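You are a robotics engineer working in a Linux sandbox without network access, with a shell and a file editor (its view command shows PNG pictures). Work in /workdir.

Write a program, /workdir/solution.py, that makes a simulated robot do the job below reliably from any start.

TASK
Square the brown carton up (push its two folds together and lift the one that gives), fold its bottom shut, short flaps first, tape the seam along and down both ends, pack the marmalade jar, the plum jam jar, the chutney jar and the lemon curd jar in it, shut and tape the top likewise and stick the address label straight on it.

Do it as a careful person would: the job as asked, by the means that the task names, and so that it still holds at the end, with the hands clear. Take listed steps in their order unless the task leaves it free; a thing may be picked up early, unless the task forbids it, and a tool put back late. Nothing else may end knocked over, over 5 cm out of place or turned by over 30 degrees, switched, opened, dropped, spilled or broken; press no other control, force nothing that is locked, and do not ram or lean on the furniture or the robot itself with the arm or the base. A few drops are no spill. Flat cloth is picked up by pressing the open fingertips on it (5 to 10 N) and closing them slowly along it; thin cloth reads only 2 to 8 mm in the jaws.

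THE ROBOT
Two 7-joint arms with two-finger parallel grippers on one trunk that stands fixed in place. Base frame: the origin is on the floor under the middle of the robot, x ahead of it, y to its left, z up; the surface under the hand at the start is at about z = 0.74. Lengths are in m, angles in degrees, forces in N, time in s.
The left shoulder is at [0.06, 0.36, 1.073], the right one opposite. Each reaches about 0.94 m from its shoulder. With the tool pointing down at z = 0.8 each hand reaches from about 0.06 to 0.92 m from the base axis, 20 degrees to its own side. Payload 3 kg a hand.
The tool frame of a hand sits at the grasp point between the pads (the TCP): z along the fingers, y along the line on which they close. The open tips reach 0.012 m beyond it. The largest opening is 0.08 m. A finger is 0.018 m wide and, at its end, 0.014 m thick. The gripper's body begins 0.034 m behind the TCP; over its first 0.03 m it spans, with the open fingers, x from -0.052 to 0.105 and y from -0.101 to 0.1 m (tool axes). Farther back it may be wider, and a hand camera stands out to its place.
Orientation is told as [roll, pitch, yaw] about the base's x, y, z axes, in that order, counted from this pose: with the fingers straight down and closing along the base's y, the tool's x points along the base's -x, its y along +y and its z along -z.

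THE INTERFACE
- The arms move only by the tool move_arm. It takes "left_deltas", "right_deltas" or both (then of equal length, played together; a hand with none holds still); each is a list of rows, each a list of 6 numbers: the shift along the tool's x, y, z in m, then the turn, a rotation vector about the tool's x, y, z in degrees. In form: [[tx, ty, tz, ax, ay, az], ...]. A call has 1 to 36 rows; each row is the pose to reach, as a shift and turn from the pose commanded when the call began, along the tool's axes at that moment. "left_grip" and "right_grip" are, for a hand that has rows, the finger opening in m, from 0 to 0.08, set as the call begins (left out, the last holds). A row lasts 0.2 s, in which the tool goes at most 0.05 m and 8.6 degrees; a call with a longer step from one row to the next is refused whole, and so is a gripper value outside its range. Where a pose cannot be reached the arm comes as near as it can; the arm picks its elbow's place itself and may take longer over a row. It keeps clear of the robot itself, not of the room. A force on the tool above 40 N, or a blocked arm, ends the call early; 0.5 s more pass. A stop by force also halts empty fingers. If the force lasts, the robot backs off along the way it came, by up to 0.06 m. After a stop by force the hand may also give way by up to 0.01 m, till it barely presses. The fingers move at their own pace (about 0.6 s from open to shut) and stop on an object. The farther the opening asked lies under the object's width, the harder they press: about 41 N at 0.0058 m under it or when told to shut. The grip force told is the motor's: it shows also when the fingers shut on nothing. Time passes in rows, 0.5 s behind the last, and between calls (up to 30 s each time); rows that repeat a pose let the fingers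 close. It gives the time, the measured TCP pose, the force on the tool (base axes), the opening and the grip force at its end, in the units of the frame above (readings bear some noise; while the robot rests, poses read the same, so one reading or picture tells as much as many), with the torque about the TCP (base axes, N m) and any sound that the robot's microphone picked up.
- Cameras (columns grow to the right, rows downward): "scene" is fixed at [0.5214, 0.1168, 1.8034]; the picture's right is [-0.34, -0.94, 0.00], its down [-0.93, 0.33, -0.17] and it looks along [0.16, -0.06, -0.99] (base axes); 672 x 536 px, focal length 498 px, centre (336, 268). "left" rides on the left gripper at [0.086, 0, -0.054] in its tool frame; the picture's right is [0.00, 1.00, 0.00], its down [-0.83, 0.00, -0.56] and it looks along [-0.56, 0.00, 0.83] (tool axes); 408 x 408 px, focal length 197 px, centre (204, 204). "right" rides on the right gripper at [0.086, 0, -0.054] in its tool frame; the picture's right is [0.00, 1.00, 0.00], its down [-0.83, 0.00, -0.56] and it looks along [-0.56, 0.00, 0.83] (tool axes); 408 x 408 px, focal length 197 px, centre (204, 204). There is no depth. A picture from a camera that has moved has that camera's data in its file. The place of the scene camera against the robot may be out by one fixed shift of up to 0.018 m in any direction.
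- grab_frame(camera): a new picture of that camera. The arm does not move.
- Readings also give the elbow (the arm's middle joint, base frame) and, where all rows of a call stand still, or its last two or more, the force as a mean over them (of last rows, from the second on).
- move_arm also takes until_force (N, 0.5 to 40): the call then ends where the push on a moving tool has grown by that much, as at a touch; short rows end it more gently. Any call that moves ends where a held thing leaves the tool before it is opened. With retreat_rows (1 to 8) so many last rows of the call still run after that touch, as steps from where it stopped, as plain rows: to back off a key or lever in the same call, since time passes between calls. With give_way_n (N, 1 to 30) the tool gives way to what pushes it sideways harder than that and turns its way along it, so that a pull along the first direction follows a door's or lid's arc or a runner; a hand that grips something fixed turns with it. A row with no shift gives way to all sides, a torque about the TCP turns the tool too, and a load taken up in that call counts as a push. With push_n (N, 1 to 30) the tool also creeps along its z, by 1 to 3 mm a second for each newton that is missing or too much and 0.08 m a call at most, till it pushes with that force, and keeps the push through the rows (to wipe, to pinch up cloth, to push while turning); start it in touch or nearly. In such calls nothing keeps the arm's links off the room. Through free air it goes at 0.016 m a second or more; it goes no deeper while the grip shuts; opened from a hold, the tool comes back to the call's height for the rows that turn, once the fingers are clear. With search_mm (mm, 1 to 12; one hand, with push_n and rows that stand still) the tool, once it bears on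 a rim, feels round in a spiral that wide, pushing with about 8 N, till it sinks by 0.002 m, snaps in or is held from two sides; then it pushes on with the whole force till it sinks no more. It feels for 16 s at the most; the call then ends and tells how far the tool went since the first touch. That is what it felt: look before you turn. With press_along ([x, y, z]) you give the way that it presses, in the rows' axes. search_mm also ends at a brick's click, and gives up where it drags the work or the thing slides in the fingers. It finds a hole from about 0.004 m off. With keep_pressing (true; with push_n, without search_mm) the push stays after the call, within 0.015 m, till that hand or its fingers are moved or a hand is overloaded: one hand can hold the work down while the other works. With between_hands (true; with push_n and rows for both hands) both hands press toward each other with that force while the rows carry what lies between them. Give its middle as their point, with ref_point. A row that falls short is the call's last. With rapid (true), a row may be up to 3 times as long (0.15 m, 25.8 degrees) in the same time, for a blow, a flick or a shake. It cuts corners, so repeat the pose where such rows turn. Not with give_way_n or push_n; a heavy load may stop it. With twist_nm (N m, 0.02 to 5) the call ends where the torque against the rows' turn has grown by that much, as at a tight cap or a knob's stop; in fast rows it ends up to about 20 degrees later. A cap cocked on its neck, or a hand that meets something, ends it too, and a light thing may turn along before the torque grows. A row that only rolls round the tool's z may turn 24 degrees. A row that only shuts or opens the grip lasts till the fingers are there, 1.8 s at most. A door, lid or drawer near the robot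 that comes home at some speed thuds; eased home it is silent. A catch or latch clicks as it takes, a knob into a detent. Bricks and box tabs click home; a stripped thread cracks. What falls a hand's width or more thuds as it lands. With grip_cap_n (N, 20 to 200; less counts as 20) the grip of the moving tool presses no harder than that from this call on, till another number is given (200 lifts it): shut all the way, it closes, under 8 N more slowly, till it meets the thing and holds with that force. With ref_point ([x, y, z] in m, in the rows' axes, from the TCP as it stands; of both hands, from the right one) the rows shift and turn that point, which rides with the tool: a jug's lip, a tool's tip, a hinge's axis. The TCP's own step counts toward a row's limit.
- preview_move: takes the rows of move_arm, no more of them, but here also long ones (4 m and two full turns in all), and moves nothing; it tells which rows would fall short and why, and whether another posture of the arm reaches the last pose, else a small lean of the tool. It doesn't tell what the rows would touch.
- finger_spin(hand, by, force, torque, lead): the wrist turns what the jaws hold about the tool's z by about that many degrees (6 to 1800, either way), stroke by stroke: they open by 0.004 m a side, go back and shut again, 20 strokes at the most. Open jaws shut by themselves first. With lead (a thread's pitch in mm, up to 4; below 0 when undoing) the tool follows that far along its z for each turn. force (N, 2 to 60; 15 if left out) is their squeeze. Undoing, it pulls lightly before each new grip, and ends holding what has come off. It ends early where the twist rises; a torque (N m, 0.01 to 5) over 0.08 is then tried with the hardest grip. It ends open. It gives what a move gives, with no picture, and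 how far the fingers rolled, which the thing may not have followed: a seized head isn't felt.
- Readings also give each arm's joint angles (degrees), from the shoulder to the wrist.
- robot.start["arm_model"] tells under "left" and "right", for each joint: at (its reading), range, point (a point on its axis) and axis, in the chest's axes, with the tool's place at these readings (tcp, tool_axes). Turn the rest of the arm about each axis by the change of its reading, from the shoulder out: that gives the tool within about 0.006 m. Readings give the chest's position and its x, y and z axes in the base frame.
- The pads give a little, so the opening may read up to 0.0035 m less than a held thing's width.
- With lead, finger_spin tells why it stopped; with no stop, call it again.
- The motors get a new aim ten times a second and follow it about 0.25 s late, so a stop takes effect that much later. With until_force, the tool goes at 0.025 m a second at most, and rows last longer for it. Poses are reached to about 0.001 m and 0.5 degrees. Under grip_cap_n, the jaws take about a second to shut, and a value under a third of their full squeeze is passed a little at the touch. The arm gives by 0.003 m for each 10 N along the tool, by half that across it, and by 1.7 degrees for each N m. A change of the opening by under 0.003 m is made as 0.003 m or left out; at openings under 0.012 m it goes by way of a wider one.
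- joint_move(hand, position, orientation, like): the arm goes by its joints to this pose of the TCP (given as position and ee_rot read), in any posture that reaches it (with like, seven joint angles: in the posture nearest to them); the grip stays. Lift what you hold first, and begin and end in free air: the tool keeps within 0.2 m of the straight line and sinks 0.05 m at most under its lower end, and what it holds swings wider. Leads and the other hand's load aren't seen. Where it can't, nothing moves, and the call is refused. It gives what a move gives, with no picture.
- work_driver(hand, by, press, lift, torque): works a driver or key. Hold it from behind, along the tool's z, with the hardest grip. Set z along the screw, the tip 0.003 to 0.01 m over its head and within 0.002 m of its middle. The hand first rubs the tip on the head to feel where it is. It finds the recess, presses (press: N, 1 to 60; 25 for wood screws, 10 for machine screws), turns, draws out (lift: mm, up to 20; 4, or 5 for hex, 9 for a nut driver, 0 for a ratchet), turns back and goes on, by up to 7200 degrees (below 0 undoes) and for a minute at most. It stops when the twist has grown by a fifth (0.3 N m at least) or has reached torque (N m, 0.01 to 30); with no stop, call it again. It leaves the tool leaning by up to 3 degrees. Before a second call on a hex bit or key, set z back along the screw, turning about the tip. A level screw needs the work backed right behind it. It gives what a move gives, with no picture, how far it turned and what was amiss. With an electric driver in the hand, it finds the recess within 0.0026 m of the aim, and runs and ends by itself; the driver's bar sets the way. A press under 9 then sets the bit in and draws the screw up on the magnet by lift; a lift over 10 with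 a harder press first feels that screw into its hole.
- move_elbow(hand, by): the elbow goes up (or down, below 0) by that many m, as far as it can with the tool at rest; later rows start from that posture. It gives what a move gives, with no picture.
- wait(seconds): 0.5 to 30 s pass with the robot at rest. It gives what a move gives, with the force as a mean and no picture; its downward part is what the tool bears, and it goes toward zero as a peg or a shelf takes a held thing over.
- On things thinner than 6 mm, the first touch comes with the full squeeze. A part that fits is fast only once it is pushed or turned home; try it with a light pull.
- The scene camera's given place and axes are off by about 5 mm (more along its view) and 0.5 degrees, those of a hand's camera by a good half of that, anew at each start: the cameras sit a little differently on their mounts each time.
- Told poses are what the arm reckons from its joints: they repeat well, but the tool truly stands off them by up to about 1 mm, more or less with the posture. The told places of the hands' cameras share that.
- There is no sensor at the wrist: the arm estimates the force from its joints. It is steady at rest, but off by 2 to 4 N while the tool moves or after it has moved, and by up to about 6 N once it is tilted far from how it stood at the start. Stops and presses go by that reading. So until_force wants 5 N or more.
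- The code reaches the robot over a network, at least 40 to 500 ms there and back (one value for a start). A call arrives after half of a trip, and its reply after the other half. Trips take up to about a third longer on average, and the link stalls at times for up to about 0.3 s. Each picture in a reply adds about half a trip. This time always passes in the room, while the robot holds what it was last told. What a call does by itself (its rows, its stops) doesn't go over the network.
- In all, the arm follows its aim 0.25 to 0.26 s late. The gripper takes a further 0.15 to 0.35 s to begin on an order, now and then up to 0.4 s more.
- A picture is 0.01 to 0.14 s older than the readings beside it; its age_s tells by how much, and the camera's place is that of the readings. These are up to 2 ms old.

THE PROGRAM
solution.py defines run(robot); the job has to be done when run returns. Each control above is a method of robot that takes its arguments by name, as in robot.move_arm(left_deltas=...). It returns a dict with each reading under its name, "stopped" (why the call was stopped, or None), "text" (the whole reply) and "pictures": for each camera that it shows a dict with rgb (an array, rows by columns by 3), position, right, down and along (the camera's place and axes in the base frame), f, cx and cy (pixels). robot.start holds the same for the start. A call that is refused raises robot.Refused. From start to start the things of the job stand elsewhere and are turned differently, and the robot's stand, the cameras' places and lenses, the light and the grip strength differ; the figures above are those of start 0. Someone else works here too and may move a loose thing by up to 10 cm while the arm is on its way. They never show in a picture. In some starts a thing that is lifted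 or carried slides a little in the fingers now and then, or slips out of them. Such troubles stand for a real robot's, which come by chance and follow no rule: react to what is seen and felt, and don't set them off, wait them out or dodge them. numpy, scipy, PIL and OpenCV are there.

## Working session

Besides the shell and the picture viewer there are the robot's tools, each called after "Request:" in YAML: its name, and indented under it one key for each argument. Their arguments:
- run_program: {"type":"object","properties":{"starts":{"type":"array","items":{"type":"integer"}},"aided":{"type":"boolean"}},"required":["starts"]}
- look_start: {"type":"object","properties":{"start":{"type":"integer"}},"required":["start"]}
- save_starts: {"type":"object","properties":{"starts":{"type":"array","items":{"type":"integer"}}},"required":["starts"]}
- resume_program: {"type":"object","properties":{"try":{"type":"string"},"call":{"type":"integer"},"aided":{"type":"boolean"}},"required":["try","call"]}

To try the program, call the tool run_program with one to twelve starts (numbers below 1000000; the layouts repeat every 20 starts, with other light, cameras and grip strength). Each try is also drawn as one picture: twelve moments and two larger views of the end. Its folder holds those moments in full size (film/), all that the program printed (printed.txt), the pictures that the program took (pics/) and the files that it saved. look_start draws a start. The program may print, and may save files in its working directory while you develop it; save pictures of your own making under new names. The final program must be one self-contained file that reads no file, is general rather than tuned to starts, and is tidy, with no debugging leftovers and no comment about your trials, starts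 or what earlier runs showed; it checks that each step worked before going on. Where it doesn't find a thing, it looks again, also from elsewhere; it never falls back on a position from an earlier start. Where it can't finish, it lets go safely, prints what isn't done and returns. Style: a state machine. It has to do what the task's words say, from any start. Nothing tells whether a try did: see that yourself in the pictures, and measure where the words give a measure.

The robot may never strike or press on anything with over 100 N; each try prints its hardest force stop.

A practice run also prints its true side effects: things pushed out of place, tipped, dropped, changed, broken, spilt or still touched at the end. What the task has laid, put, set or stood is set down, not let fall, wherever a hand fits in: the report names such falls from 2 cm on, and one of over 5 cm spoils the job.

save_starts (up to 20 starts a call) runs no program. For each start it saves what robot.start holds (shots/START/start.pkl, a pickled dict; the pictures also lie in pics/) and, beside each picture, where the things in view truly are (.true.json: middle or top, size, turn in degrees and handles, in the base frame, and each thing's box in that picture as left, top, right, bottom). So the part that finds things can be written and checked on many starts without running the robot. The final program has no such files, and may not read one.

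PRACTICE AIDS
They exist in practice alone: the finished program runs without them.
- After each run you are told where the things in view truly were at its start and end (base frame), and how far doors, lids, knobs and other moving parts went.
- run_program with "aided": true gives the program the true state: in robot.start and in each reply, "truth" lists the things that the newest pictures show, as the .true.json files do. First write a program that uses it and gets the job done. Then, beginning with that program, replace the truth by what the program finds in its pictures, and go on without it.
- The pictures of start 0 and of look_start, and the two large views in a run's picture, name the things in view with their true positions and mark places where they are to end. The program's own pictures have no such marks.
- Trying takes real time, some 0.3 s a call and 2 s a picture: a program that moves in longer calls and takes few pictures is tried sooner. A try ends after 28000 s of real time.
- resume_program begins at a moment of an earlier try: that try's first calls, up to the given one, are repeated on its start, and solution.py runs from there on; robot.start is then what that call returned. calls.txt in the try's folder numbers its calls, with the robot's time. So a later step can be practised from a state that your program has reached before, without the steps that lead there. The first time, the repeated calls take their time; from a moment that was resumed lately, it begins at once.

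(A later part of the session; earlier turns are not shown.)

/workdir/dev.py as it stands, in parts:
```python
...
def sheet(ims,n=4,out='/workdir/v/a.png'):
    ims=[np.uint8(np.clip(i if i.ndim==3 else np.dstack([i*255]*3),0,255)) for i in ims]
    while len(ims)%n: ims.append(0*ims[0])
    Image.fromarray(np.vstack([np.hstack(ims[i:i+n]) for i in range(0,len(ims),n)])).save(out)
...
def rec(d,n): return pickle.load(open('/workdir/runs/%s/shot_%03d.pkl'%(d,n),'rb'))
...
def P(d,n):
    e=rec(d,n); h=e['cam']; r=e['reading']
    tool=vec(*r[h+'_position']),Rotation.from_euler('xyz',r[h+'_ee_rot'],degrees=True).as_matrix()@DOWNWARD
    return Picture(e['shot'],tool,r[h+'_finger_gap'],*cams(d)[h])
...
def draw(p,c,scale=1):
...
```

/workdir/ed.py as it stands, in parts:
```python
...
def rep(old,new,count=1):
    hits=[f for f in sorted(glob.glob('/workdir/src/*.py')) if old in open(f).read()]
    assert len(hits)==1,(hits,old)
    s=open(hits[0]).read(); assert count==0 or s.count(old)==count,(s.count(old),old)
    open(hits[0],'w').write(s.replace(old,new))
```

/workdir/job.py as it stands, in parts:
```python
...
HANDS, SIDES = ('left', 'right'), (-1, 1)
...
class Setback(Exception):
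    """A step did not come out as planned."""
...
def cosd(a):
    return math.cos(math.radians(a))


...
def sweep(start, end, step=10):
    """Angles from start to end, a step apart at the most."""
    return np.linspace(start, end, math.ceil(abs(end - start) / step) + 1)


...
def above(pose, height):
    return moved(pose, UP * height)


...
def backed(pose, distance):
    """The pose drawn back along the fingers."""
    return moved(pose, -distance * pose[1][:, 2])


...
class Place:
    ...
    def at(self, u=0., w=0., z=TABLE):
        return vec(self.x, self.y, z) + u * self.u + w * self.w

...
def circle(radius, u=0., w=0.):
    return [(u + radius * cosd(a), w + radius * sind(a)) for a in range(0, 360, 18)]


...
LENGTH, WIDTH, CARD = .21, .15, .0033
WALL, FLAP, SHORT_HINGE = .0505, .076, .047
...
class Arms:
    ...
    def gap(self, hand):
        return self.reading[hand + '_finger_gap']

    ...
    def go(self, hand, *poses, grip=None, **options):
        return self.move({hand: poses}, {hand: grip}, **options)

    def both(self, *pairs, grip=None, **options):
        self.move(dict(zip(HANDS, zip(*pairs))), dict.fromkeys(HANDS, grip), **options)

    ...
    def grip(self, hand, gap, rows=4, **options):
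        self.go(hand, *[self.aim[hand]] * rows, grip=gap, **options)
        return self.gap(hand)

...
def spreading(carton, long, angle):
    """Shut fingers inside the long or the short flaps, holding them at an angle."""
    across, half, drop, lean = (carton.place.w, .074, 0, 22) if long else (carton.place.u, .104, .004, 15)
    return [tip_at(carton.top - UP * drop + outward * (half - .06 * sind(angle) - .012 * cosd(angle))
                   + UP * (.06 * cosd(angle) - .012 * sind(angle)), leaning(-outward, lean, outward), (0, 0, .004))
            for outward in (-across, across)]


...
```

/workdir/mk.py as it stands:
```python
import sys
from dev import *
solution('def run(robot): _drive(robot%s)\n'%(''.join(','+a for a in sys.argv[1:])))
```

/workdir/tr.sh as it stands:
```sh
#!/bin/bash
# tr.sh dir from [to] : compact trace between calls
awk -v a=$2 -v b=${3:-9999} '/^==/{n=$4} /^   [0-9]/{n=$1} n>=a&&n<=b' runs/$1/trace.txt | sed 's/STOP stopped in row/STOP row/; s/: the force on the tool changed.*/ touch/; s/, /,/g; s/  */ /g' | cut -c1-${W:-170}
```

```bash
cd /workdir && cat ed.py && python3 - <<'E'
from ed import rep
rep("""        arms.go('left', above(pinch, -.008), pinch, step=.012)
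        arms.grip('left', 0)
        arms.go('left', above(backed(pinch, .03), .02), step=.008)
""","""        arms.go('left', above(pinch, -.008), pinch, step=.012)
        arms.grip('left', .014)
        arms.go('left', above(pinch, .006))
        self.has_label = True
        arms.grip('left', 0)
        arms.go('left', above(backed(pinch, .03), .024), step=.008)
""")
rep("""            raise Setback('the label is not between the fingers')
        self.has_label = True
""","""            raise Setback('the label is not between the fingers')
""")
rep("""        self.loads = {hand: pose for hand, pose in self.loads.items() if arms.gap(hand) > .012}
        self.has_label &= arms.gap('left') > 0
""","""        self.loads = {hand: pose for hand, pose in self.loads.items() if arms.grip(hand, 0) > .012}
        self.has_label = self.has_label and 0 < arms.grip('left', 0) < .002
""")
rep("return place if quality > .18 else None","return place if quality > .26 else None")
E
grep -h -A5 "== take_label" runs/06[345]*/trace.txt | grep locate | awk '{print $6}' | sort | tr '\n' ' '; python3 mk.py setbacks=3 "resume=('065_start16',343)"; cat runs/065_start16/calls.txt | sed -n 340,346p | cut -c1-150
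```

```text
import glob
def rep(old,new,count=1):
    hits=[f for f in sorted(glob.glob('/workdir/src/*.py')) if old in open(f).read()]
    assert len(hits)==1,(hits,old)
    s=open(hits[0]).read(); assert count==0 or s.count(old)==count,(s.count(old),old)
    open(hits[0],'w').write(s.replace(old,new))
q0.16 q0.16 q0.16 q0.17 q0.18 q0.20 q0.21 q0.22 q0.49 q0.49 q0.51 q0.53 q0.53 q0.54 q0.54 q0.54 q0.54 q0.55 q0.56 q0.56 q0.57 q0.57 q0.57 q0.58 q0.59 340 814.1 s move_arm
341 816.5 s move_arm
342 816.7 s grab_frame
343 817.2 s grab_frame
344 822.4 s move_arm
345 824.8 s joint_move
346 826.8 s move_arm
```

Request:
resume_program:
  try: "065_start16"
  call: 343
  aided: true

```text
start 16: the program ran to its end; ended at 892 s after 36 calls; force stops 1, the hardest at 40 N; side effects: none; picture: runs/066_start16/film.png
truly, at the start (base frame, m): marmalade jar middle [0.336, 0.057, 0.771], turned -100.0 degrees; brown carton inside top [0.407, -0.221, 0.818], turned -76.0 degrees; plum jam jar middle [0.339, -0.025, 0.771], turned -91.0 degrees; chutney jar middle [0.418, 0.06, 0.771], turned -82.0 degrees; lemon curd jar middle [0.421, -0.022, 0.771], turned -73.0 degrees; address label middle [0.54, -0.004, 0.815], turned -97.0 degrees; brown carton back top flap middle [0.572, -0.335, 0.751], turned to 0.0 degrees (shut 90.0, open 0.0); brown carton back wall middle [0.486, -0.356, 0.751], turned to 178.0 degrees (shut 90.0, open 0.0); brown carton right wall middle [0.493, -0.385, 0.744], turned to 2.0 degrees (shut 90.0, open 0.0); carton leaflet middle [0.798, -0.32, 0.873], turned -91.0 degrees; brown carton front top flap middle [0.537, -0.189, 0.742], turned to 0.0 degrees (shut 90.0, open 0.0); brown carton back bottom flap middle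 [0.399, -0.377, 0.751], turned to 0.0 degrees (shut 90.0, open 0.0); brown carton right bottom flap middle [0.41, -0.405, 0.744], turned to -0.0 degrees (shut 90.0, open 0.0); brown carton left top flap middle [0.526, -0.161, 0.748], turned to 0.0 degrees (shut 90.0, open 0.0); label feeder middle [0.566, -0.007, 0.777], turned -97.0 degrees; brown carton left wall middle [0.443, -0.181, 0.748], turned to 2.0 degrees (shut 90.0, open 0.0)
truly, at the end (base frame, m): brown carton middle [0.539, -0.285, 0.792], turned -119.0 degrees; address label middle [0.498, -0.262, 0.845], turned 152.0 degrees; red tape gun middle [0.42, -0.644, 0.769], turned 13.0 degrees; brown carton right top flap middle [0.438, -0.309, 0.839], turned to 90.0 degrees (shut 90.0, open 0.0); brown carton right wall middle [0.42, -0.342, 0.792], turned to 88.9 degrees (shut 90.0, open 0.0); label feeder middle [0.566, -0.007, 0.777], turned -97.0 degrees; brown carton front top flap middle [0.506, -0.266, 0.843], turned to 90.3 degrees (shut 90.0, open 0.0); red tray middle [0.378, 0.017, 0.746], turned -88.0 degrees; brown carton back top flap middle [0.437, -0.231, 0.843], turned to 90.3 degrees (shut 90.0, open 0.0); brown carton left top flap middle [0.505, -0.189, 0.839], turned to 90.0 degrees (shut 90.0, open 0.0); brown carton left wall middle [0.523, -0.155, 0.792], turned to 88.9 degrees (shut 90.0, open 0.0)
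truly, parts that move: brown carton back top flap turns from 90 (shut) to 0 (open) degrees: 0 at the start, -134.9 to 90.3 on the way, 90.3 at the end; brown carton back wall turns from 90 (shut) to 0 (open) degrees: 178 at the start, 77.1 to 178 on the way, 91.1 at the end; brown carton right wall turns from 90 (shut) to 0 (open) degrees: 2 at the start, 2 to 102.9 on the way, 88.9 at the end; brown carton front top flap turns from 90 (shut) to 0 (open) degrees: 0 at the start, -136.9 to 90.3 on the way, 90.3 at the end; brown carton back bottom flap turns from 90 (shut) to 0 (open) degrees: 0 at the start, -14.1 to 90.3 on the way, 90 at the end; brown carton right bottom flap turns from 90 (shut) to 0 (open) degrees: -0 at the start, -0 to 161.2 on the way, 89.7 at the end; brown carton left top flap turns from 90 (shut) to 0 (open) degrees: 0 at the start, -109.4 to 118.5 on the way, 90 at the end; brown carton left wall turns from 90 (shut) to 0 (open) degrees: 2 at the start, 2 to 102.9 on the way, 88.9 at the end
The carton is packed, taped and labelled.
survey shove shove square stand fold_short fold_long hold_down take_gun lay_tape turn_round hold_down lay_tape return_gun shove tumble stand spread_long spread_short recover pack pack pack pack fold_short shut_top take_gun lay_tape turn_round shove hold_down lay_tape return_gun survey take_label stick_label
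```

```bash
cd /workdir; W=150 ./tr.sh 066_start16 343 358; grep -c STOP runs/066_start16/trace.txt; grep "passed its limit" runs/066_start16/trace.txt | cut -c1-200; echo; W=200 ./tr.sh 065_start16 175 190
```

```text
== take_label call 343 t816
 344 t821.4 m L [0.45,0.15,1.1] F[-0.6,-2.2,0.4] g0.0798 q[-25,-30,47,134,23,68,10] R [0.486,-0.549,1.097] F[0.3,1.5,0.5] g0.0802 q[-3,-16,-20,131,-6,
 345 t823.7 j L [0.45,0.15,1.1] F[-0.1,-2.0,1.2] g0.0798 q[24,-19,4,135,1,64,27] 
 346 t826.5 m L [0.509,-0.0,0.981] F[-0.2,-1.6,-0.3] g0.0798 q[29,11,10,119,-2,50,34] 
 . locate (0.5408 -0.0050 -7.0) q0.53 0.3s
 348 t831.2 m L [0.462,0.005,0.85] F[-1.3,-1.5,1.9] g0.0399 q[34,18,11,136,-119,35,58] 
 349 t833.7 m L [0.492,0.0,0.831] F[-0.5,-2.0,1.8] g0.0399 q[35,24,8,130,-121,34,58] 
 350 t835.9 m L [0.492,0.001,0.831] F[-0.6,-2.4,2.0] g0.0141 q[35,24,8,130,-121,34,58] 
 351 t836.9 m L [0.492,0.001,0.838] F[-1.1,-1.9,1.2] g0.0141 q[35,23,8,131,-121,33,57] 
 352 t838.9 m L [0.494,0.0,0.839] F[2.4,-2.9,4.2] g0.0004 q[35,23,8,131,-121,34,58] 
 353 t840.9 m L [0.47,0.003,0.875] F[0.3,-3.4,1.1] g0.0004 q[35,15,9,136,-116,32,53] 
 354 t843.5 m L [0.441,0.007,1.032] F[-1.3,-1.4,2.0] g0.0004 q[40,-8,4,139,-20,34,-37] 
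== stick_label call 354 t844
 355 t845.9 m R [0.417,-0.353,1.031] F[0.9,-0.9,0.6] g0.0802 q[16,-32,-14,155,-9,57,-53] 
 . recognise (0.4694 -0.2490 -118.4) standing sealed skew 90 flaps [90,90,90,90,'T',1,-1] q0.242
 true {'bottom': [None,None,None,90],'top_c': [0.471,-0.249,0.843],'yaw': -118.6,'top': [90,90,90,90],'skew': 89} 0.2s
 357 t850.6 m L [0.504,-0.247,1.027] F[1.1,-2.6,0.5] g0.0004 q[34,34,15,86,50,55,-191] R [0.438,-0.377,0.956] F[-0.9,0.7,1.7] g0.0000 q[19,-22,-26,160
 358 t851.8 m L [0.504,-0.247,0.966] F[1.2,-4.7,0.2] g0.0004 q[33,39,16,87,51,51,-196] 
4

== spread_short call 175 t452
 176 t458.5 m L [0.511,-0.167,0.979] F[0.4,-1.2,1.5] g0.0000 q[38,28,10,95,12,53,-78] R [0.428,-0.313,0.981] F[1.0,-0.7,1.7] g0.0000 q[31,-31,-31,163,-4,36,-56] 
 177 t463.3 m L [0.551,-0.094,0.836] F[2.6,-2.1,2.9] g0.0103 q[30,38,11,102,13,38,-89] R [0.39,-0.385,0.834] F[1.0,1.2,3.4] g0.0000 q[69,-12,-78,170,21,8,-92] STOP row 20 (left hand): the force on the
 SETBACK stopped in row 20 (left hand): the force on the tool passed its limit at 40 N (the readings are from after the stop); the commanded pose is now the measured one
== recover call 177 t463
 178 t464.8 m R [0.389,-0.385,0.834] F[-0.6,-2.2,3.6] g0.0118 q[69,-12,-78,170,21,8,-92] 
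 179 t466.1 m R [0.385,-0.392,0.863] F[0.9,0.6,0.9] g0.0122 q[38,-16,-53,172,7,15,-82] 
 180 t468.5 m R [0.384,-0.393,1.061] F[-0.6,0.1,0.1] g0.0122 q[14,-48,-26,161,-6,58,-64] 
 181 t470.1 m L [0.55,-0.094,0.836] F[1.8,-1.7,3.9] g0.0118 q[30,38,11,102,13,38,-89] 
 182 t471.6 m L [0.554,-0.088,0.864] F[0.3,-2.9,0.3] g0.0122 q[30,35,11,103,13,41,-89] 
 183 t473.8 m L [0.554,-0.088,1.059] F[-0.6,-1.8,1.8] g0.0122 q[27,20,13,95,12,62,-84] 
 184 t477.8 m L [0.449,0.149,1.1] F[0.9,-1.7,-1.2] g0.0122 q[21,-20,6,135,3,64,26] R [0.479,-0.55,1.1] F[-0.5,0.3,-0.2] g0.0122 q[-1,-18,-22,132,-7,65,-19] 
== inspect call 184 t478
 185 t481.9 m L [0.527,-0.137,1.072] F[-0.7,-2.2,0.1] g0.0802 q[33,25,17,85,-8,72,-68] R [0.411,-0.346,1.073] F[0.6,-0.4,1.0] g0.0798 q[16,-37,-13,152,-9,64,-52] 
 . recognise (0.4666 -0.2298 -118.9) standing sealed skew 90 flaps [-67,-69,-61,-59] q0.168
 true {'bottom': [None,None,None,90],'top_c': [0.4675,-0.2295,0.843],'yaw': -119.9,'top': [-70,-69,-59,-62],'skew': 87} 6.1s
 . locate (0.4199 -0.2304 -118.9) q0.03 0.0s
 . locate (0.4821 -0.2656 -118.9) q0.02 0.0s
 . locate (0.4479 -0.1708 -118.9) q0.03 0.0s
 . locate (0.5085 -0.2226 -118.9) q0.02 0.0s
== pack call 187 t482
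 188 t489.2 m L [0.336,0.056,1.0] F[-0.3,-1.8,0.0] g0.0802 q[31,-19,17,149,7,49,14] R [0.479,-0.551,1.1] F[-0.3,1.4,0.6] g0.0798 q[-2,-18,-21,132,-6,64,-19] 
 189 t490.6 m L [0.336,0.055,0.91] F[0.0,-1.3,1.9] g0.0802 q[30,-7,19,154,4,33,16] 
 . locate (0.3332 0.0572 0.0) q0.42 0.0s
```

```bash
cd /workdir; cat t5.py; python3 t5.py > /tmp/before.txt; cut -c1-230 /tmp/before.txt
```

```text
from dev import *
import time
for n in map(int,sys.argv[1:]) if sys.argv[1:] else range(20):
    room,flat=pickle.load(open('/workdir/v/room%d.pkl'%n,'rb')); t0=time.time()
    s='%2d now %.2f %.2f %4.0f %5.1f'%(n,flat.x,flat.y,flat.yaw,room.strain(Carton(flat),at_flat_site)[0])
    for c,w in((Carton(flat),at_flat_site),(Carton(flat,skew=60),at_lying_site),(Carton(flat,True,skew=90),at_bench),(Carton(flat,True,skew=90),at_tumble_site),(Carton(flat,False,True,90),at_lying_site),(Carton(flat,True,True,90),at_bench),(Carton(flat,True,True,90),at_label_site)):
        p=room.site(c,w); s+=' |%.2f %.2f %4.0f %4.1f'%(p.x,p.y,p.yaw,room.strain(replace(c,place=p),w)[0])
    print(s,'%.0fs'%(time.time()-t0),flush=True)
 0 now 0.72 -0.25  -79  52.9 |0.61 -0.22 -100  7.7 |0.61 -0.22 -113  6.3 |0.60 -0.08 -119 17.4 |0.61 -0.22 -104 10.7 |0.61 -0.22 -101  9.3 |0.59 -0.10 -123 19.4 |0.60 -0.20 -114 12.3 13s
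 1 now 0.52 -0.21 -115  13.4 |0.50 -0.19 -100  0.2 |0.51 -0.22 -113  0.0 |0.47 -0.22 -119  0.0 |0.48 -0.22 -104  0.0 |0.51 -0.23 -113  0.0 |0.47 -0.23 -119  0.0 |0.47 -0.22 -114  0.0 12s
 2 now 0.50 -0.21 -103  25.4 |0.50 -0.24 -100  0.1 |0.50 -0.24 -113  0.1 |0.47 -0.22 -119  0.0 |0.49 -0.24 -104  0.1 |0.48 -0.24 -113  0.7 |0.47 -0.23 -119  0.1 |0.47 -0.22 -114  0.0 13s
 3 now 0.53 -0.27  -95   4.3 |0.50 -0.22 -100  0.0 |0.51 -0.22 -113  0.0 |0.47 -0.22 -119  0.0 |0.48 -0.22 -104  0.0 |0.51 -0.24 -113  0.1 |0.47 -0.23 -119  0.0 |0.47 -0.22 -114  0.0 12s
 4 now 0.52 -0.30 -104   1.9 |0.50 -0.29 -100  1.0 |0.52 -0.27 -117  0.9 |0.46 -0.23 -119  0.1 |0.48 -0.24 -104  0.1 |0.54 -0.22 -113  0.7 |0.47 -0.24 -119  0.1 |0.47 -0.24 -114  0.1 12s
 5 now 0.51 -0.26  -77  30.4 |0.52 -0.22 -100  0.2 |0.51 -0.22 -113  0.0 |0.47 -0.22 -119  0.0 |0.48 -0.24 -104  0.1 |0.51 -0.24 -113  0.1 |0.47 -0.23 -119  0.0 |0.47 -0.22 -114  0.0 12s
 6 now 0.41 -0.22  -90  15.7 |0.50 -0.22 -100  0.3 |0.48 -0.22 -113  0.6 |0.47 -0.22 -119  0.0 |0.48 -0.22 -104  0.0 |0.48 -0.24 -109  1.0 |0.47 -0.23 -119  0.0 |0.47 -0.22 -114  0.0 12s
 7 now 0.54 -0.29  -73  16.9 |0.49 -0.25 -100  0.2 |0.51 -0.26 -113  0.3 |0.47 -0.22 -119  0.0 |0.49 -0.25 -104  0.2 |0.49 -0.24 -113  0.3 |0.47 -0.23 -119  0.1 |0.47 -0.22 -114  0.0 11s
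 8 now 0.43 -0.23  -99   3.2 |0.50 -0.22 -100  0.0 |0.51 -0.22 -113  0.0 |0.47 -0.22 -119  0.0 |0.48 -0.22 -104  0.0 |0.51 -0.23 -113  0.0 |0.47 -0.23 -119  0.0 |0.47 -0.22 -114  0.0 11s
 9 now 0.43 -0.22  -98  18.2 |0.50 -0.27 -100  0.8 |0.51 -0.26 -113  0.3 |0.47 -0.22 -119  0.0 |0.46 -0.22 -104  0.3 |0.50 -0.27 -113  0.6 |0.47 -0.23 -119  0.1 |0.47 -0.22 -114  0.0 12s
10 now 0.44 -0.24 -109  29.0 |0.50 -0.23 -100  0.3 |0.51 -0.22 -113  0.0 |0.47 -0.22 -119  0.0 |0.48 -0.23 -104  0.0 |0.51 -0.23 -113  0.0 |0.44 -0.25 -115  1.1 |0.47 -0.22 -114  0.0 12s
11 now 0.45 -0.28    2 214.6 |0.53 -0.26 -100  1.2 |0.51 -0.25 -113  0.2 |0.47 -0.22 -119  0.0 |0.48 -0.22 -104  0.0 |0.50 -0.24 -113  0.1 |0.47 -0.23 -119  0.1 |0.47 -0.22 -114  0.0 12s
12 now 0.41 -0.27  -84  36.5 |0.46 -0.26 -100 26.5 |0.50 -0.28 -113  0.8 |0.47 -0.22 -119  0.0 |0.48 -0.22 -104  0.0 |0.50 -0.23 -113  0.1 |0.47 -0.23 -119  0.1 |0.47 -0.23 -114  0.0 12s
13 now 0.50 -0.11 -106   3.1 |0.47 -0.12 -100  2.6 |0.56 -0.15 -109  3.1 |0.47 -0.20 -119  0.1 |0.48 -0.20 -104  0.1 |0.55 -0.19 -109  1.9 |0.48 -0.20 -119  0.2 |0.47 -0.20 -114  0.1 12s
14 now 0.51 -0.20  -74  14.3 |0.50 -0.21 -100  0.0 |0.51 -0.22 -113  0.0 |0.47 -0.22 -119  0.0 |0.48 -0.22 -104  0.0 |0.51 -0.23 -113  0.0 |0.47 -0.23 -119  0.0 |0.47 -0.22 -114  0.0 12s
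15 now 0.41 -0.22  -90   6.6 |0.49 -0.22 -100  0.4 |0.48 -0.22 -113  0.6 |0.47 -0.22 -119  0.0 |0.48 -0.22 -104  0.0 |0.48 -0.24 -109  1.0 |0.47 -0.23 -119  0.0 |0.47 -0.22 -114  0.0 12s
16 now 0.47 -0.28  -76  76.1 |0.50 -0.33 -100  2.8 |0.51 -0.32 -113  2.0 |0.46 -0.24 -119  0.1 |0.47 -0.25 -104  0.2 |0.54 -0.23 -109  0.9 |0.47 -0.24 -119  0.1 |0.47 -0.24 -114  0.1 12s
17 now 0.38 -0.32 -100  13.1 |0.48 -0.32 -100  2.3 |0.49 -0.30 -113  1.6 |0.46 -0.26 -115  0.7 |0.47 -0.25 -104  0.3 |0.48 -0.26 -113  0.9 |0.47 -0.25 -119  0.6 |0.48 -0.25 -114  0.2 12s
18 now 0.40 -0.26  -98  31.4 |0.49 -0.22 -100  0.4 |0.50 -0.22 -113  0.1 |0.47 -0.22 -119  0.0 |0.48 -0.22 -104  0.0 |0.49 -0.24 -113  0.3 |0.47 -0.23 -119  0.0 |0.47 -0.22 -114  0.0 12s
19 now 0.55 -0.17  -58  39.8 |0.50 -0.22 -100  0.0 |0.51 -0.22 -113  0.0 |0.47 -0.22 -119  0.0 |0.48 -0.22 -104  0.0 |0.51 -0.24 -113  0.1 |0.47 -0.23 -119  0.0 |0.47 -0.22 -114  0.0 11s
```

```bash
cd /workdir && python3 - <<'E'
from ed import rep
rep('''    if carton.standing:
        return np.array([carton.place.at(u, w) for u, w in circle(.15)])
    half_u, half_w, steps = (LENGTH + WIDTH * cosd(carton.skew)) / 2, WALL + FLAP, np.linspace(-1, 1, 17)
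    return np.array([carton.place.at(u * half_u, w * half_w) for u in steps for w in steps if 1 in (abs(u), abs(w))])
''','''    place, steps = carton.place, np.linspace(-1, 1, 17)
    if not carton.standing:
        half_u, half_w = (LENGTH + WIDTH * cosd(carton.skew)) / 2, WALL + FLAP
        return np.array([place.at(u * half_u, w * half_w) for u in steps for w in steps if 1 in (abs(u), abs(w))])
    points = [place.at(u, w) for u, w in circle(.15)]
    if carton.sealed and not carton.tape:
        spread, z = .065, carton.rim - .04
        points += [place.at(side * (LENGTH / 2 + spread), step * WIDTH / 2, z) for side in SIDES for step in steps]
        points += [place.at(step * LENGTH / 2, side * (WIDTH / 2 + spread), z) for side in SIDES for step in steps]
    return np.array(points)
''')
rep('''        arms.both(*(spreading(self.carton, long, angle) for angle in sweep(start, -135)), step=.015)
''','''        arms.both(*(spreading(self.carton, long, angle) for angle in sweep(start, -100)), step=.015)
        arms.both(*(spreading(self.carton, long, angle) for angle in sweep(-110, -130)), step=.005, until_force=12)
''')
rep("spreading(carton, long, -135) for long","spreading(carton, long, -130) for long")
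E
sed -i 's/for c,w in(.*):$/for c,w in CASES(flat):/' t5.py; sed -i '2a def CASES(flat): return ((Carton(flat),at_flat_site),(Carton(flat,skew=60),at_lying_site),(Carton(flat,True,skew=90),at_bench),(Carton(flat,True,skew=90),at_tumble_site),(Carton(flat,False,True,90),at_lying_site),(Carton(flat,True,True,90),at_bench),(Carton(flat,True,True,90,tape=(1,-1)),at_label_site))[5:6]' t5.py; python3 t5.py | cut -c27- | paste - - - -; nproc
```

```text
.9 |0.59 -0.10 -123 19.4 5s	.4 |0.47 -0.23 -119  0.0 5s	.4 |0.47 -0.23 -119  0.0 5s	.3 |0.47 -0.23 -119  0.0 5s
.9 |0.47 -0.24 -119  0.1 5s	.4 |0.47 -0.23 -119  0.0 5s	.7 |0.47 -0.23 -119  0.0 5s	.9 |0.47 -0.23 -119  0.0 5s
.2 |0.47 -0.23 -119  0.0 5s	.2 |0.47 -0.23 -119  0.0 5s	.0 |0.44 -0.25 -115  1.1 5s	.6 |0.47 -0.23 -119  0.0 6s
.5 |0.47 -0.23 -119  0.0 6s	.1 |0.47 -0.17 -115  0.8 5s	.3 |0.47 -0.23 -119  0.0 5s	.6 |0.47 -0.23 -119  0.0 5s
.1 |0.46 -0.25 -119  0.5 5s	.1 |0.47 -0.25 -119  0.5 5s	.4 |0.47 -0.23 -119  0.0 5s	.8 |0.47 -0.23 -119  0.0 5s
2
```

```bash
cd /workdir && W=150 ./tr.sh 065_start10 201 240 | cut -c1-150 | head -60; ls runs/065_start10/shot_2*
```

```text
== pack call 201 t496
 202 t502.3 m L [0.335,0.137,0.999] F[-0.6,-0.2,-1.2] g0.0800 q[10,-33,30,158,21,53,-2] R [0.48,-0.551,1.1] F[-1.4,1.3,-0.3] g0.0800 q[-1,-17,-22,132,
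 203 t503.6 m L [0.335,0.137,0.909] F[-0.9,0.9,0.2] g0.0800 q[8,-19,36,164,20,33,-1] 
 . locate (0.3358 0.1354 0.0) q0.53 0.0s
 205 t505.7 m L [0.334,0.135,0.829] F[-1.2,0.1,0.4] g0.0678 q[-2,2,40,164,-4,14,17] 
 206 t507.1 m L [0.334,0.135,0.794] F[-1.6,-0.4,0.8] g0.0678 q[6,11,25,161,-31,9,36] 
 207 t509.4 m L [0.334,0.135,0.794] F[-0.9,-0.7,0.1] g0.0454 q[6,11,25,161,-31,9,36] 
 208 t511.2 m L [0.334,0.135,0.922] F[-2.3,0.0,-1.0] g0.0000 q[4,-22,40,163,24,37,-3] STOP row 5 (left hand): the held thing left the tool; the comman
 SETBACK stopped in row 5 (left hand): the held thing left the tool; the commanded pose is now the measured one
== recover call 208 t511
 209 t512.4 m R [0.48,-0.55,1.1] F[-1.0,0.5,-1.2] g0.0800 q[-1,-17,-22,132,-7,65,-19] 
 210 t514.0 m R [0.48,-0.551,1.13] F[0.6,0.7,-0.6] g0.0800 q[-1,-18,-21,128,-7,69,-19] 
 211 t514.9 m R [0.48,-0.55,1.15] F[-1.4,1.3,-2.0] g0.0800 q[-1,-19,-20,126,-7,72,-19] 
 212 t516.5 m L [0.334,0.135,0.922] F[-2.7,0.8,-0.7] g0.0122 q[4,-22,40,163,24,37,-3] 
 213 t517.9 m L [0.333,0.135,0.952] F[-1.7,0.2,-2.6] g0.0122 q[6,-28,37,161,24,44,-4] 
 214 t519.4 m L [0.334,0.135,1.06] F[-0.6,-0.1,-1.6] g0.0122 q[7,-40,30,152,20,64,-4] 
 215 t521.0 m L [0.451,0.151,1.1] F[-2.0,0.9,0.0] g0.0122 q[-9,-23,34,134,14,66,17] R [0.48,-0.55,1.101] F[-1.0,1.4,-1.0] g0.0800 q[-1,-17,-21,132,-7,
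 216 t523.0 j L [0.45,0.15,1.1] F[-0.7,0.5,-0.3] g0.0122 q[24,-20,4,135,1,64,27] 
== inspect call 216 t523
 217 t527.0 m L [0.5,-0.119,1.073] F[-1.4,1.4,0.0] g0.0800 q[36,18,13,94,-4,68,-66] R [0.397,-0.334,1.073] F[-1.3,0.8,-0.1] g0.0800 q[17,-39,-12,154,-
 . recognise (0.4480 -0.2266 -115.8) standing sealed skew 90 flaps [-67,-64,-68,-69] q0.170
 true {'bottom_c': [0.4475,-0.227,0.746],'bottom': [None,None,90,90],'top_c': [0.4475,-0.227,0.843],'yaw': -116.6,'top': [-70,-68,-72,-71],'skew': 87}
 . locate (0.3994 -0.2512 -115.8) q0.28 0.0s
 . locate (0.4625 -0.2759 -115.8) q0.37 0.0s
 . locate (0.4301 -0.1641 -115.8) q0.02 0.0s
 . locate (0.5050 -0.2046 -115.8) q0.03 0.0s
== pack call 219 t527
 220 t532.6 m L [0.336,0.136,1.001] F[1.3,-0.7,0.0] g0.0800 q[30,-30,10,159,6,50,8] R [0.48,-0.551,1.1] F[0.3,1.5,-1.0] g0.0800 q[-3,-17,-20,132,-6,65
 221 t534.0 m L [0.335,0.137,0.911] F[-0.3,-0.4,1.4] g0.0800 q[29,-16,12,164,6,32,8] 
 . locate (0.3456 0.1188 0.0) q0.02 0.0s
 . locate (0.3756 0.1658 0.0) q0.16 0.0s
 223 t537.1 m L [0.551,0.2,1.15] F[-1.4,0.9,-2.1] g0.0800 q[15,-8,3,116,0,72,18] 
 . locate (0.3006 0.1002 0.0) q0.00 0.0s
 . locate (0.4372 0.0484 0.0) q0.04 0.0s
 SETBACK the chutney jar is not to be found
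== recover call 224 t537
 225 t538.9 m R [0.48,-0.55,1.1] F[-1.0,0.9,-2.7] g0.0800 q[-2,-17,-20,132,-6,65,-19] 
 226 t540.3 m R [0.48,-0.55,1.13] F[-0.4,1.6,-0.7] g0.0800 q[-3,-18,-20,128,-6,69,-19] 
 227 t541.3 m R [0.48,-0.55,1.15] F[0.1,0.6,-1.2] g0.0800 q[-2,-19,-19,126,-6,72,-19] 
 228 t542.4 m L [0.551,0.2,1.15] F[-0.7,1.8,-1.8] g0.0800 q[15,-8,3,116,0,72,18] 
 229 t543.8 m L [0.55,0.2,1.18] F[-0.3,-0.3,-1.2] g0.0800 q[15,-8,3,112,0,77,18] 
 230 t544.8 m L [0.55,0.2,1.2] F[-1.0,0.6,-2.5] g0.0800 q[15,-8,3,109,0,80,18] 
 231 t546.3 m L [0.449,0.15,1.099] F[1.4,0.3,-0.1] g0.0800 q[19,-20,9,135,3,64,26] R [0.481,-0.55,1.1] F[-0.4,-0.1,-1.2] g0.0800 q[-3,-17,-20,132,-6,6
== inspect call 231 t546
 232 t550.3 m L [0.5,-0.119,1.034] F[-1.4,1.5,-0.6] g0.0800 q[31,21,19,97,-8,64,-64] R [0.397,-0.334,1.033] F[-2.0,1.4,-0.5] g0.0800 q[18,-37,-13,159,
 . recognise (0.4484 -0.2262 -115.8) standing sealed skew 90 flaps [-71,-65,-68,-70] q0.179
 true {'bottom_c': [0.4475,-0.227,0.746],'bottom': [None,None,90,90],'top_c': [0.4475,-0.227,0.843],'yaw': -116.6,'top': [-70,-68,-72,-71],'skew': 87}
 . locate (0.3984 -0.2508 -115.8) q0.31 0.0s
 . locate (0.4609 -0.2761 -115.8) q0.33 0.0s
 . locate (0.4269 -0.1711 -115.8) q0.02 0.0s
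 . locate (0.4990 -0.2156 -115.8) q0.02 0.0s
== pack call 234 t550
 235 t556.1 m L [0.336,0.136,0.999] F[1.4,0.0,0.4] g0.0800 q[26,-30,14,159,9,50,6] R [0.48,-0.55,1.1] F[-0.3,1.4,-2.4] g0.0800 q[-2,-17,-20,132,-7,64,
 236 t557.5 m L [0.336,0.135,0.91] F[-0.4,-0.9,2.1] g0.0800 q[25,-16,16,164,8,32,7] 
 . locate (0.3332 0.1270 0.0) q0.02 0.0s
 . locate (0.3714 0.1688 0.0) q0.18 0.0s
 238 t560.2 m L [0.33,0.1,1.1] F[-0.2,0.4,-0.7] g0.0800 q[22,-34,19,146,11,67,34] 
 . locate (0.3062 0.1484 0.0) q0.04 0.0s
 . locate (0.2038 0.1908 0.0) q0.22 0.0s
 SETBACK the chutney jar is not to be found
runs/065_start10/shot_200.pkl
runs/065_start10/shot_201.pkl
runs/065_start10/shot_204.pkl
runs/065_start10/shot_218.pkl
runs/065_start10/shot_219.pkl
runs/065_start10/shot_222.pkl
runs/065_start10/shot_224.pkl
runs/065_start10/shot_233.pkl
runs/065_start10/shot_234.pkl
runs/065_start10/shot_237.pkl
runs/065_start10/shot_239.pkl
runs/065_start10/shot_248.pkl
runs/065_start10/shot_249.pkl
runs/065_start10/shot_252.pkl
runs/065_start10/shot_254.pkl
runs/065_start10/shot_265.pkl
runs/065_start10/shot_266.pkl
runs/065_start10/shot_269.pkl
runs/065_start10/shot_271.pkl
runs/065_start10/shot_280.pkl
runs/065_start10/shot_281.pkl
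runs/065_start10/shot_284.pkl
runs/065_start10/shot_286.pkl
```

```bash
cd /workdir && python3 - <<'E'
from dev import *
d='065_start10'
sheet([draw(P(d,n),None) for n in (204,222,224,239)],4)
for n in (204,222,224):
    for k,t in rec(d,n)['truth'].items():
        if 'chutney' in k: print(n,t)
E
cat runs/065_start10/printed.txt | head -5; ls runs/065_start10 | grep -v -E "shot_|state_"
```

```text
204 {'name': 'chutney jar', 'centre': [0.335, 0.136, 0.771], 'size': [0.047, 0.047, 0.054], 'yaw': 2.0, 'tilt': 0, 'foot_top_z': [0.744, 0.798]}
222 {'name': 'chutney jar', 'centre': [0.383, 0.16, 0.771], 'size': [0.047, 0.047, 0.054], 'yaw': 104.0, 'tilt': 80, 'foot_top_z': [0.739, 0.803]}
224 {'name': 'chutney jar', 'centre': [0.383, 0.16, 0.771], 'size': [0.047, 0.047, 0.054], 'yaw': 104.0, 'tilt': 80, 'foot_top_z': [0.739, 0.803]}
pack: stopped in row 5 (left hand): the held thing left the tool; the commanded pose is now the measured one
pack: the chutney jar is not to be found
pack: the chutney jar is not to be found
pack: the left hand cannot reach [0.22 0.32 0.91]
pack: the chutney jar is not to be found
calls.txt
film
film.png
pics
printed.txt
solution.py
trace.txt
```

View /workdir/v/a.png

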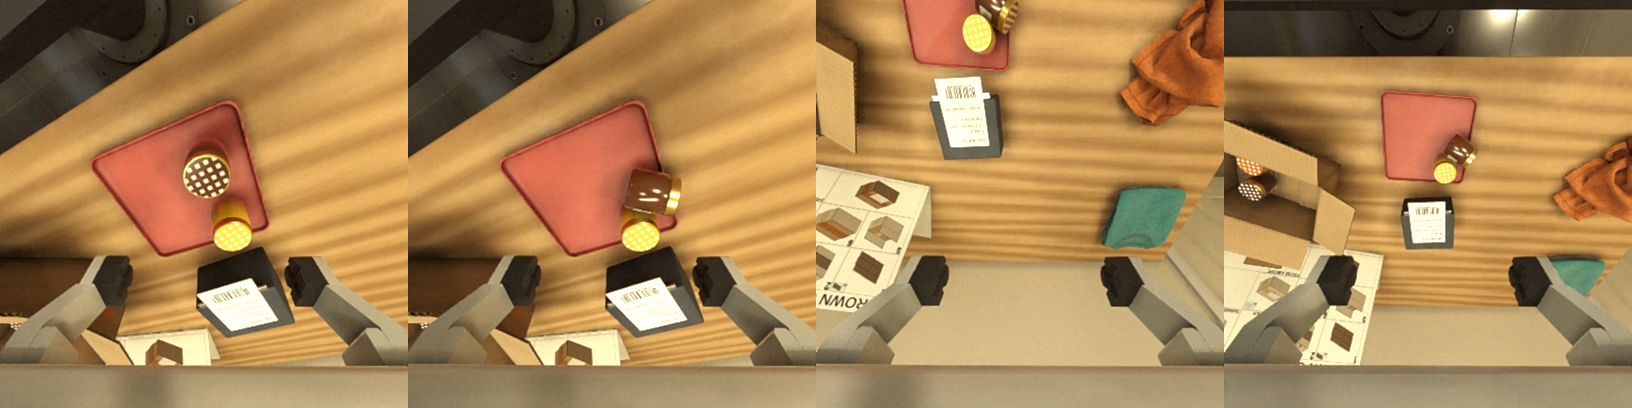

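```bash
cd /workdir; grep -l "left the tool" runs/*/trace.txt | tr '\n' ' '; echo; for d in 065_start15 064_start11 065_start7; do echo $d; grep -B7 -m1 "left the tool" runs/$d/trace.txt | sed 's/, /,/g; s/  */ /g' | cut -c1-150; done
```

```text
runs/056_start5/trace.txt runs/058_start3/trace.txt runs/064_start11/trace.txt runs/065_start10/trace.txt runs/065_start15/trace.txt runs/065_start7/trace.txt 
065_start15
== take_gun call 105 t263
 106 t265.1 m R [0.394,-0.56,0.909] F[1.0,0.5,-0.4] g0.0799 q[-1,-11,-32,158,-11,32,-34] 
 . locate (0.4400 -0.5342 11.3) q0.58 0.3s
 108 t267.4 m R [0.395,-0.56,0.799] F[-1.4,0.1,-0.7] g0.0601 q[-2,13,-23,156,24,13,-59] 
 109 t268.9 m R [0.396,-0.56,0.769] F[-1.1,0.2,-0.4] g0.0601 q[-7,20,-16,153,35,9,-68] 
 110 t272.3 m R [0.395,-0.56,0.769] F[-1.0,0.3,-1.2] g0.0220 q[-7,20,-16,153,34,9,-68] 
 111 t274.8 m R [0.396,-0.56,0.88] F[0.3,0.6,-4.4] g0.0220 q[7,-5,-39,158,-8,27,-36] 
 112 t276.6 m R [0.396,-0.56,1.016] F[-0.7,-0.5,-1.0] g0.0000 q[2,-27,-32,151,-18,54,-28] STOP stopped in row 4 (right hand): the held thing left the 
064_start11
 . band [0.003 0.494] 0.0s
 110 t279.4 m R [0.451,-0.273,1.12] F[2.3,0.9,-6.8] g0.0219 q[65,43,-89,107,49,147,-33] 
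 111 t281.3 m R [0.45,-0.272,1.109] F[1.5,0.0,-6.2] g0.0219 q[65,43,-88,108,49,146,-33] heard: rip STOP stopped in row 6 (right hand): the force on th
 112 t285.6 m R [0.402,-0.38,1.108] F[1.7,1.8,0.6] g0.0219 q[59,38,-89,113,31,141,-47] heard: rip,rip 
 113 t290.1 m R [0.346,-0.504,0.987] F[4.3,3.7,-6.6] g0.0219 q[17,39,-57,116,22,132,-95] heard: rip 
 114 t291.9 m R [0.349,-0.495,0.988] F[2.4,0.6,-6.6] g0.0219 q[17,38,-57,116,22,133,-94] heard: rip STOP stopped in row 5 (right hand): the force on t
 115 t295.1 m R [0.351,-0.494,0.94] F[-1.0,-4.4,-5.1] g0.0219 q[15,44,-53,116,26,129,-96] heard: rip 
 116 t296.7 m R [0.334,-0.531,1.003] F[-0.1,1.5,-3.4] g0.0000 q[21,38,-65,116,18,129,-85] heard: snap STOP stopped in row 5 (right hand): the held thi
065_start7
 64 t174.9 m L [0.511,-0.154,0.934] F[-0.4,0.7,11.1] g0.0490 q[14,35,34,101,13,44,-88] 
== take_gun call 64 t175
 65 t177.7 m R [0.43,-0.644,0.91] F[-2.0,-0.6,2.3] g0.0802 q[-2,2,-35,143,2,35,-54] 
 . locate (0.4720 -0.6170 13.2) q0.57 0.2s
 67 t180.2 m R [0.427,-0.644,0.8] F[-1.2,-1.2,0.2] g0.0600 q[-7,21,-26,142,26,21,-70] 
 68 t181.6 m R [0.426,-0.644,0.769] F[-0.7,-0.8,0.0] g0.0600 q[-12,26,-21,140,31,18,-73] 
 69 t185.9 m R [0.426,-0.644,0.769] F[0.1,-1.0,0.6] g0.0220 q[-12,26,-20,141,31,17,-73] 
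 70 t187.6 m R [0.427,-0.644,0.853] F[-1.2,0.3,1.6] g0.0148 q[-2,12,-34,144,14,27,-61] STOP stopped in row 5 (right hand): the held thing left the too
```

```bash
cd /workdir && for d in 056_start5 058_start3; do echo $d; grep -B6 -m1 "left the tool" runs/$d/trace.txt | sed 's/, /,/g; s/  */ /g' | cut -c1-150; done; for d in 056_start5 058_start3 064_start11 065_start7 065_start10 065_start15; do echo $d $(grep -c "left the tool" runs/$d/trace.txt) $(grep -c "^== take_gun\|^== pack\|^== take_label" runs/$d/trace.txt); done; python3 - <<'E'
from dev import *
d='065_start15'
import os
ns=sorted(int(f[5:8]) for f in os.listdir('runs/'+d) if f.startswith('shot_'))
print(ns)
ns=[n for n in ns if n>112 and rec(d,n)['cam']=='right'][:4]
sheet([draw(P(d,n),None) for n in ns],4); print(ns)
for n in ns:
    for k,t in rec(d,n)['truth'].items():
        if 'gun' in k: print(n,t)
E
```

```text
056_start5
 204 t416.1 m L [0.494,-0.141,1.003] F[-0.9,-1.5,-1.0] g0.0497 q[27,19,20,110,28,40,-79] 
== inspect call 204 t416
 205 t418.2 m L [0.504,-0.1,1.106] F[-1.4,-0.7,-0.9] g0.0798 q[35,15,13,94,-4,72,-55] 
 . recognise (0.4762 -0.2136 -103.6) standing skew 88 flaps [50,49,74,50] q0.167
 true {'bottom_c': [0.477,-0.215,0.917],'yaw': -103.3,'bottom': [90,90,90,90],'top': [None,None,None,1],'skew': 87} 2.2s
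== return_gun call 206 t418
 207 t423.4 m R [0.489,-0.549,1.039] F[-1.0,-0.9,1.7] g0.0000 q[12,-25,-39,153,-5,24,-27] heard: thud STOP stopped in row 12 (right hand): the held th
058_start3
 true {'bottom_c': [0.602,-0.257,0.8185],'yaw': -113.0,'bottom': [90,90,90,None],'top_c': [0.509,-0.217,0.8185],'top': [1,0,-1,1],'skew': 87} 0.8s
== stand call 141 t346
 142 t356.4 m L [0.43,-0.096,1.064] F[0.5,-0.4,-1.6] g0.0800 q[-44,43,95,135,-138,31,25] R [0.479,-0.55,1.1] F[0.4,1.3,-1.2] g0.0800 q[2,-18,-24,132,-
 143 t358.8 m L [0.431,-0.095,0.923] F[0.3,-2.1,1.1] g0.0800 q[-30,56,75,136,-161,42,34] 
 144 t360.3 m L [0.477,-0.148,0.913] F[-0.8,-0.3,-0.7] g0.0800 q[-19,60,70,122,-159,38,31] 
 145 t362.9 m L [0.477,-0.148,0.915] F[-1.0,-0.9,2.9] g0.0065 q[-19,60,70,122,-161,39,31] 
 146 t367.8 m L [0.575,-0.214,0.912] F[1.2,0.0,3.9] g0.0000 q[4,71,67,72,-45,61,-57] STOP stopped in row 18 (left hand): the held thing left the tool;
056_start5 2 3
058_start3 2 1
064_start11 2 7
065_start7 2 8
065_start10 2 9
065_start15 2 6
[2, 4, 6, 7, 16, 17, 19, 20, 28, 29, 40, 41, 48, 49, 56, 57, 64, 70, 73, 75, 77, 79, 81, 83, 99, 100, 107, 123, 124, 131, 133, 144, 145, 152, 154, 166, 167, 174, 176, 186, 187, 194, 196]
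[124, 131, 133, 145]
```

View /workdir/v/a.png

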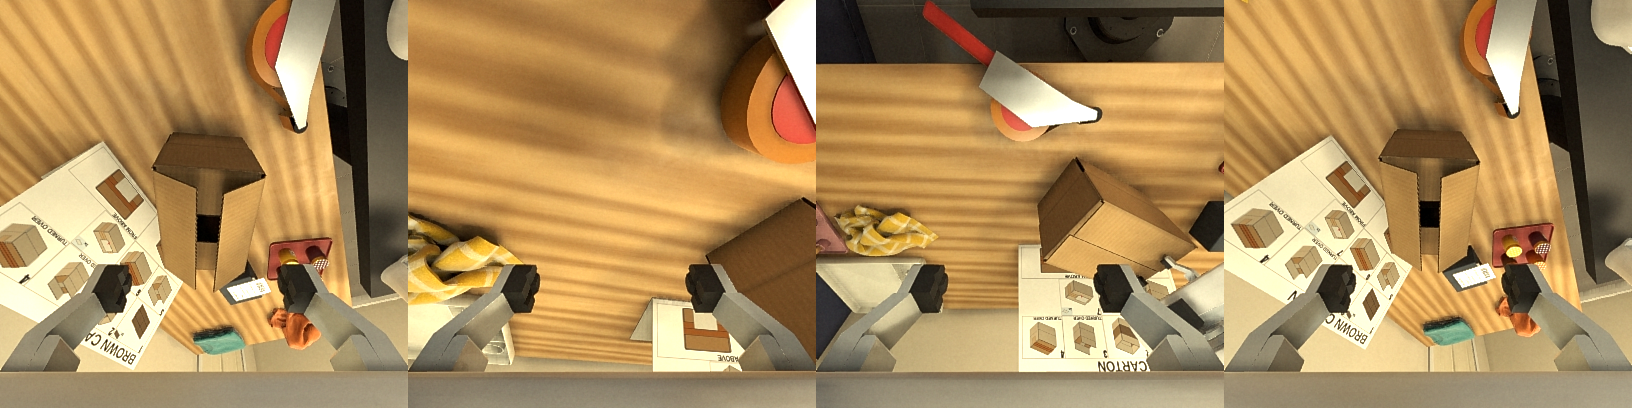

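```bash
cd /workdir && grep -h -A9 "^== pack" runs/065_start{4,8,9}/trace.txt | grep -E "STOP|g0.05[56]" | sed 's/, /,/g; s/  */ /g' | cut -c1-90 | head -12; python3 mk.py setbacks=6
```

```text
(no output)
```

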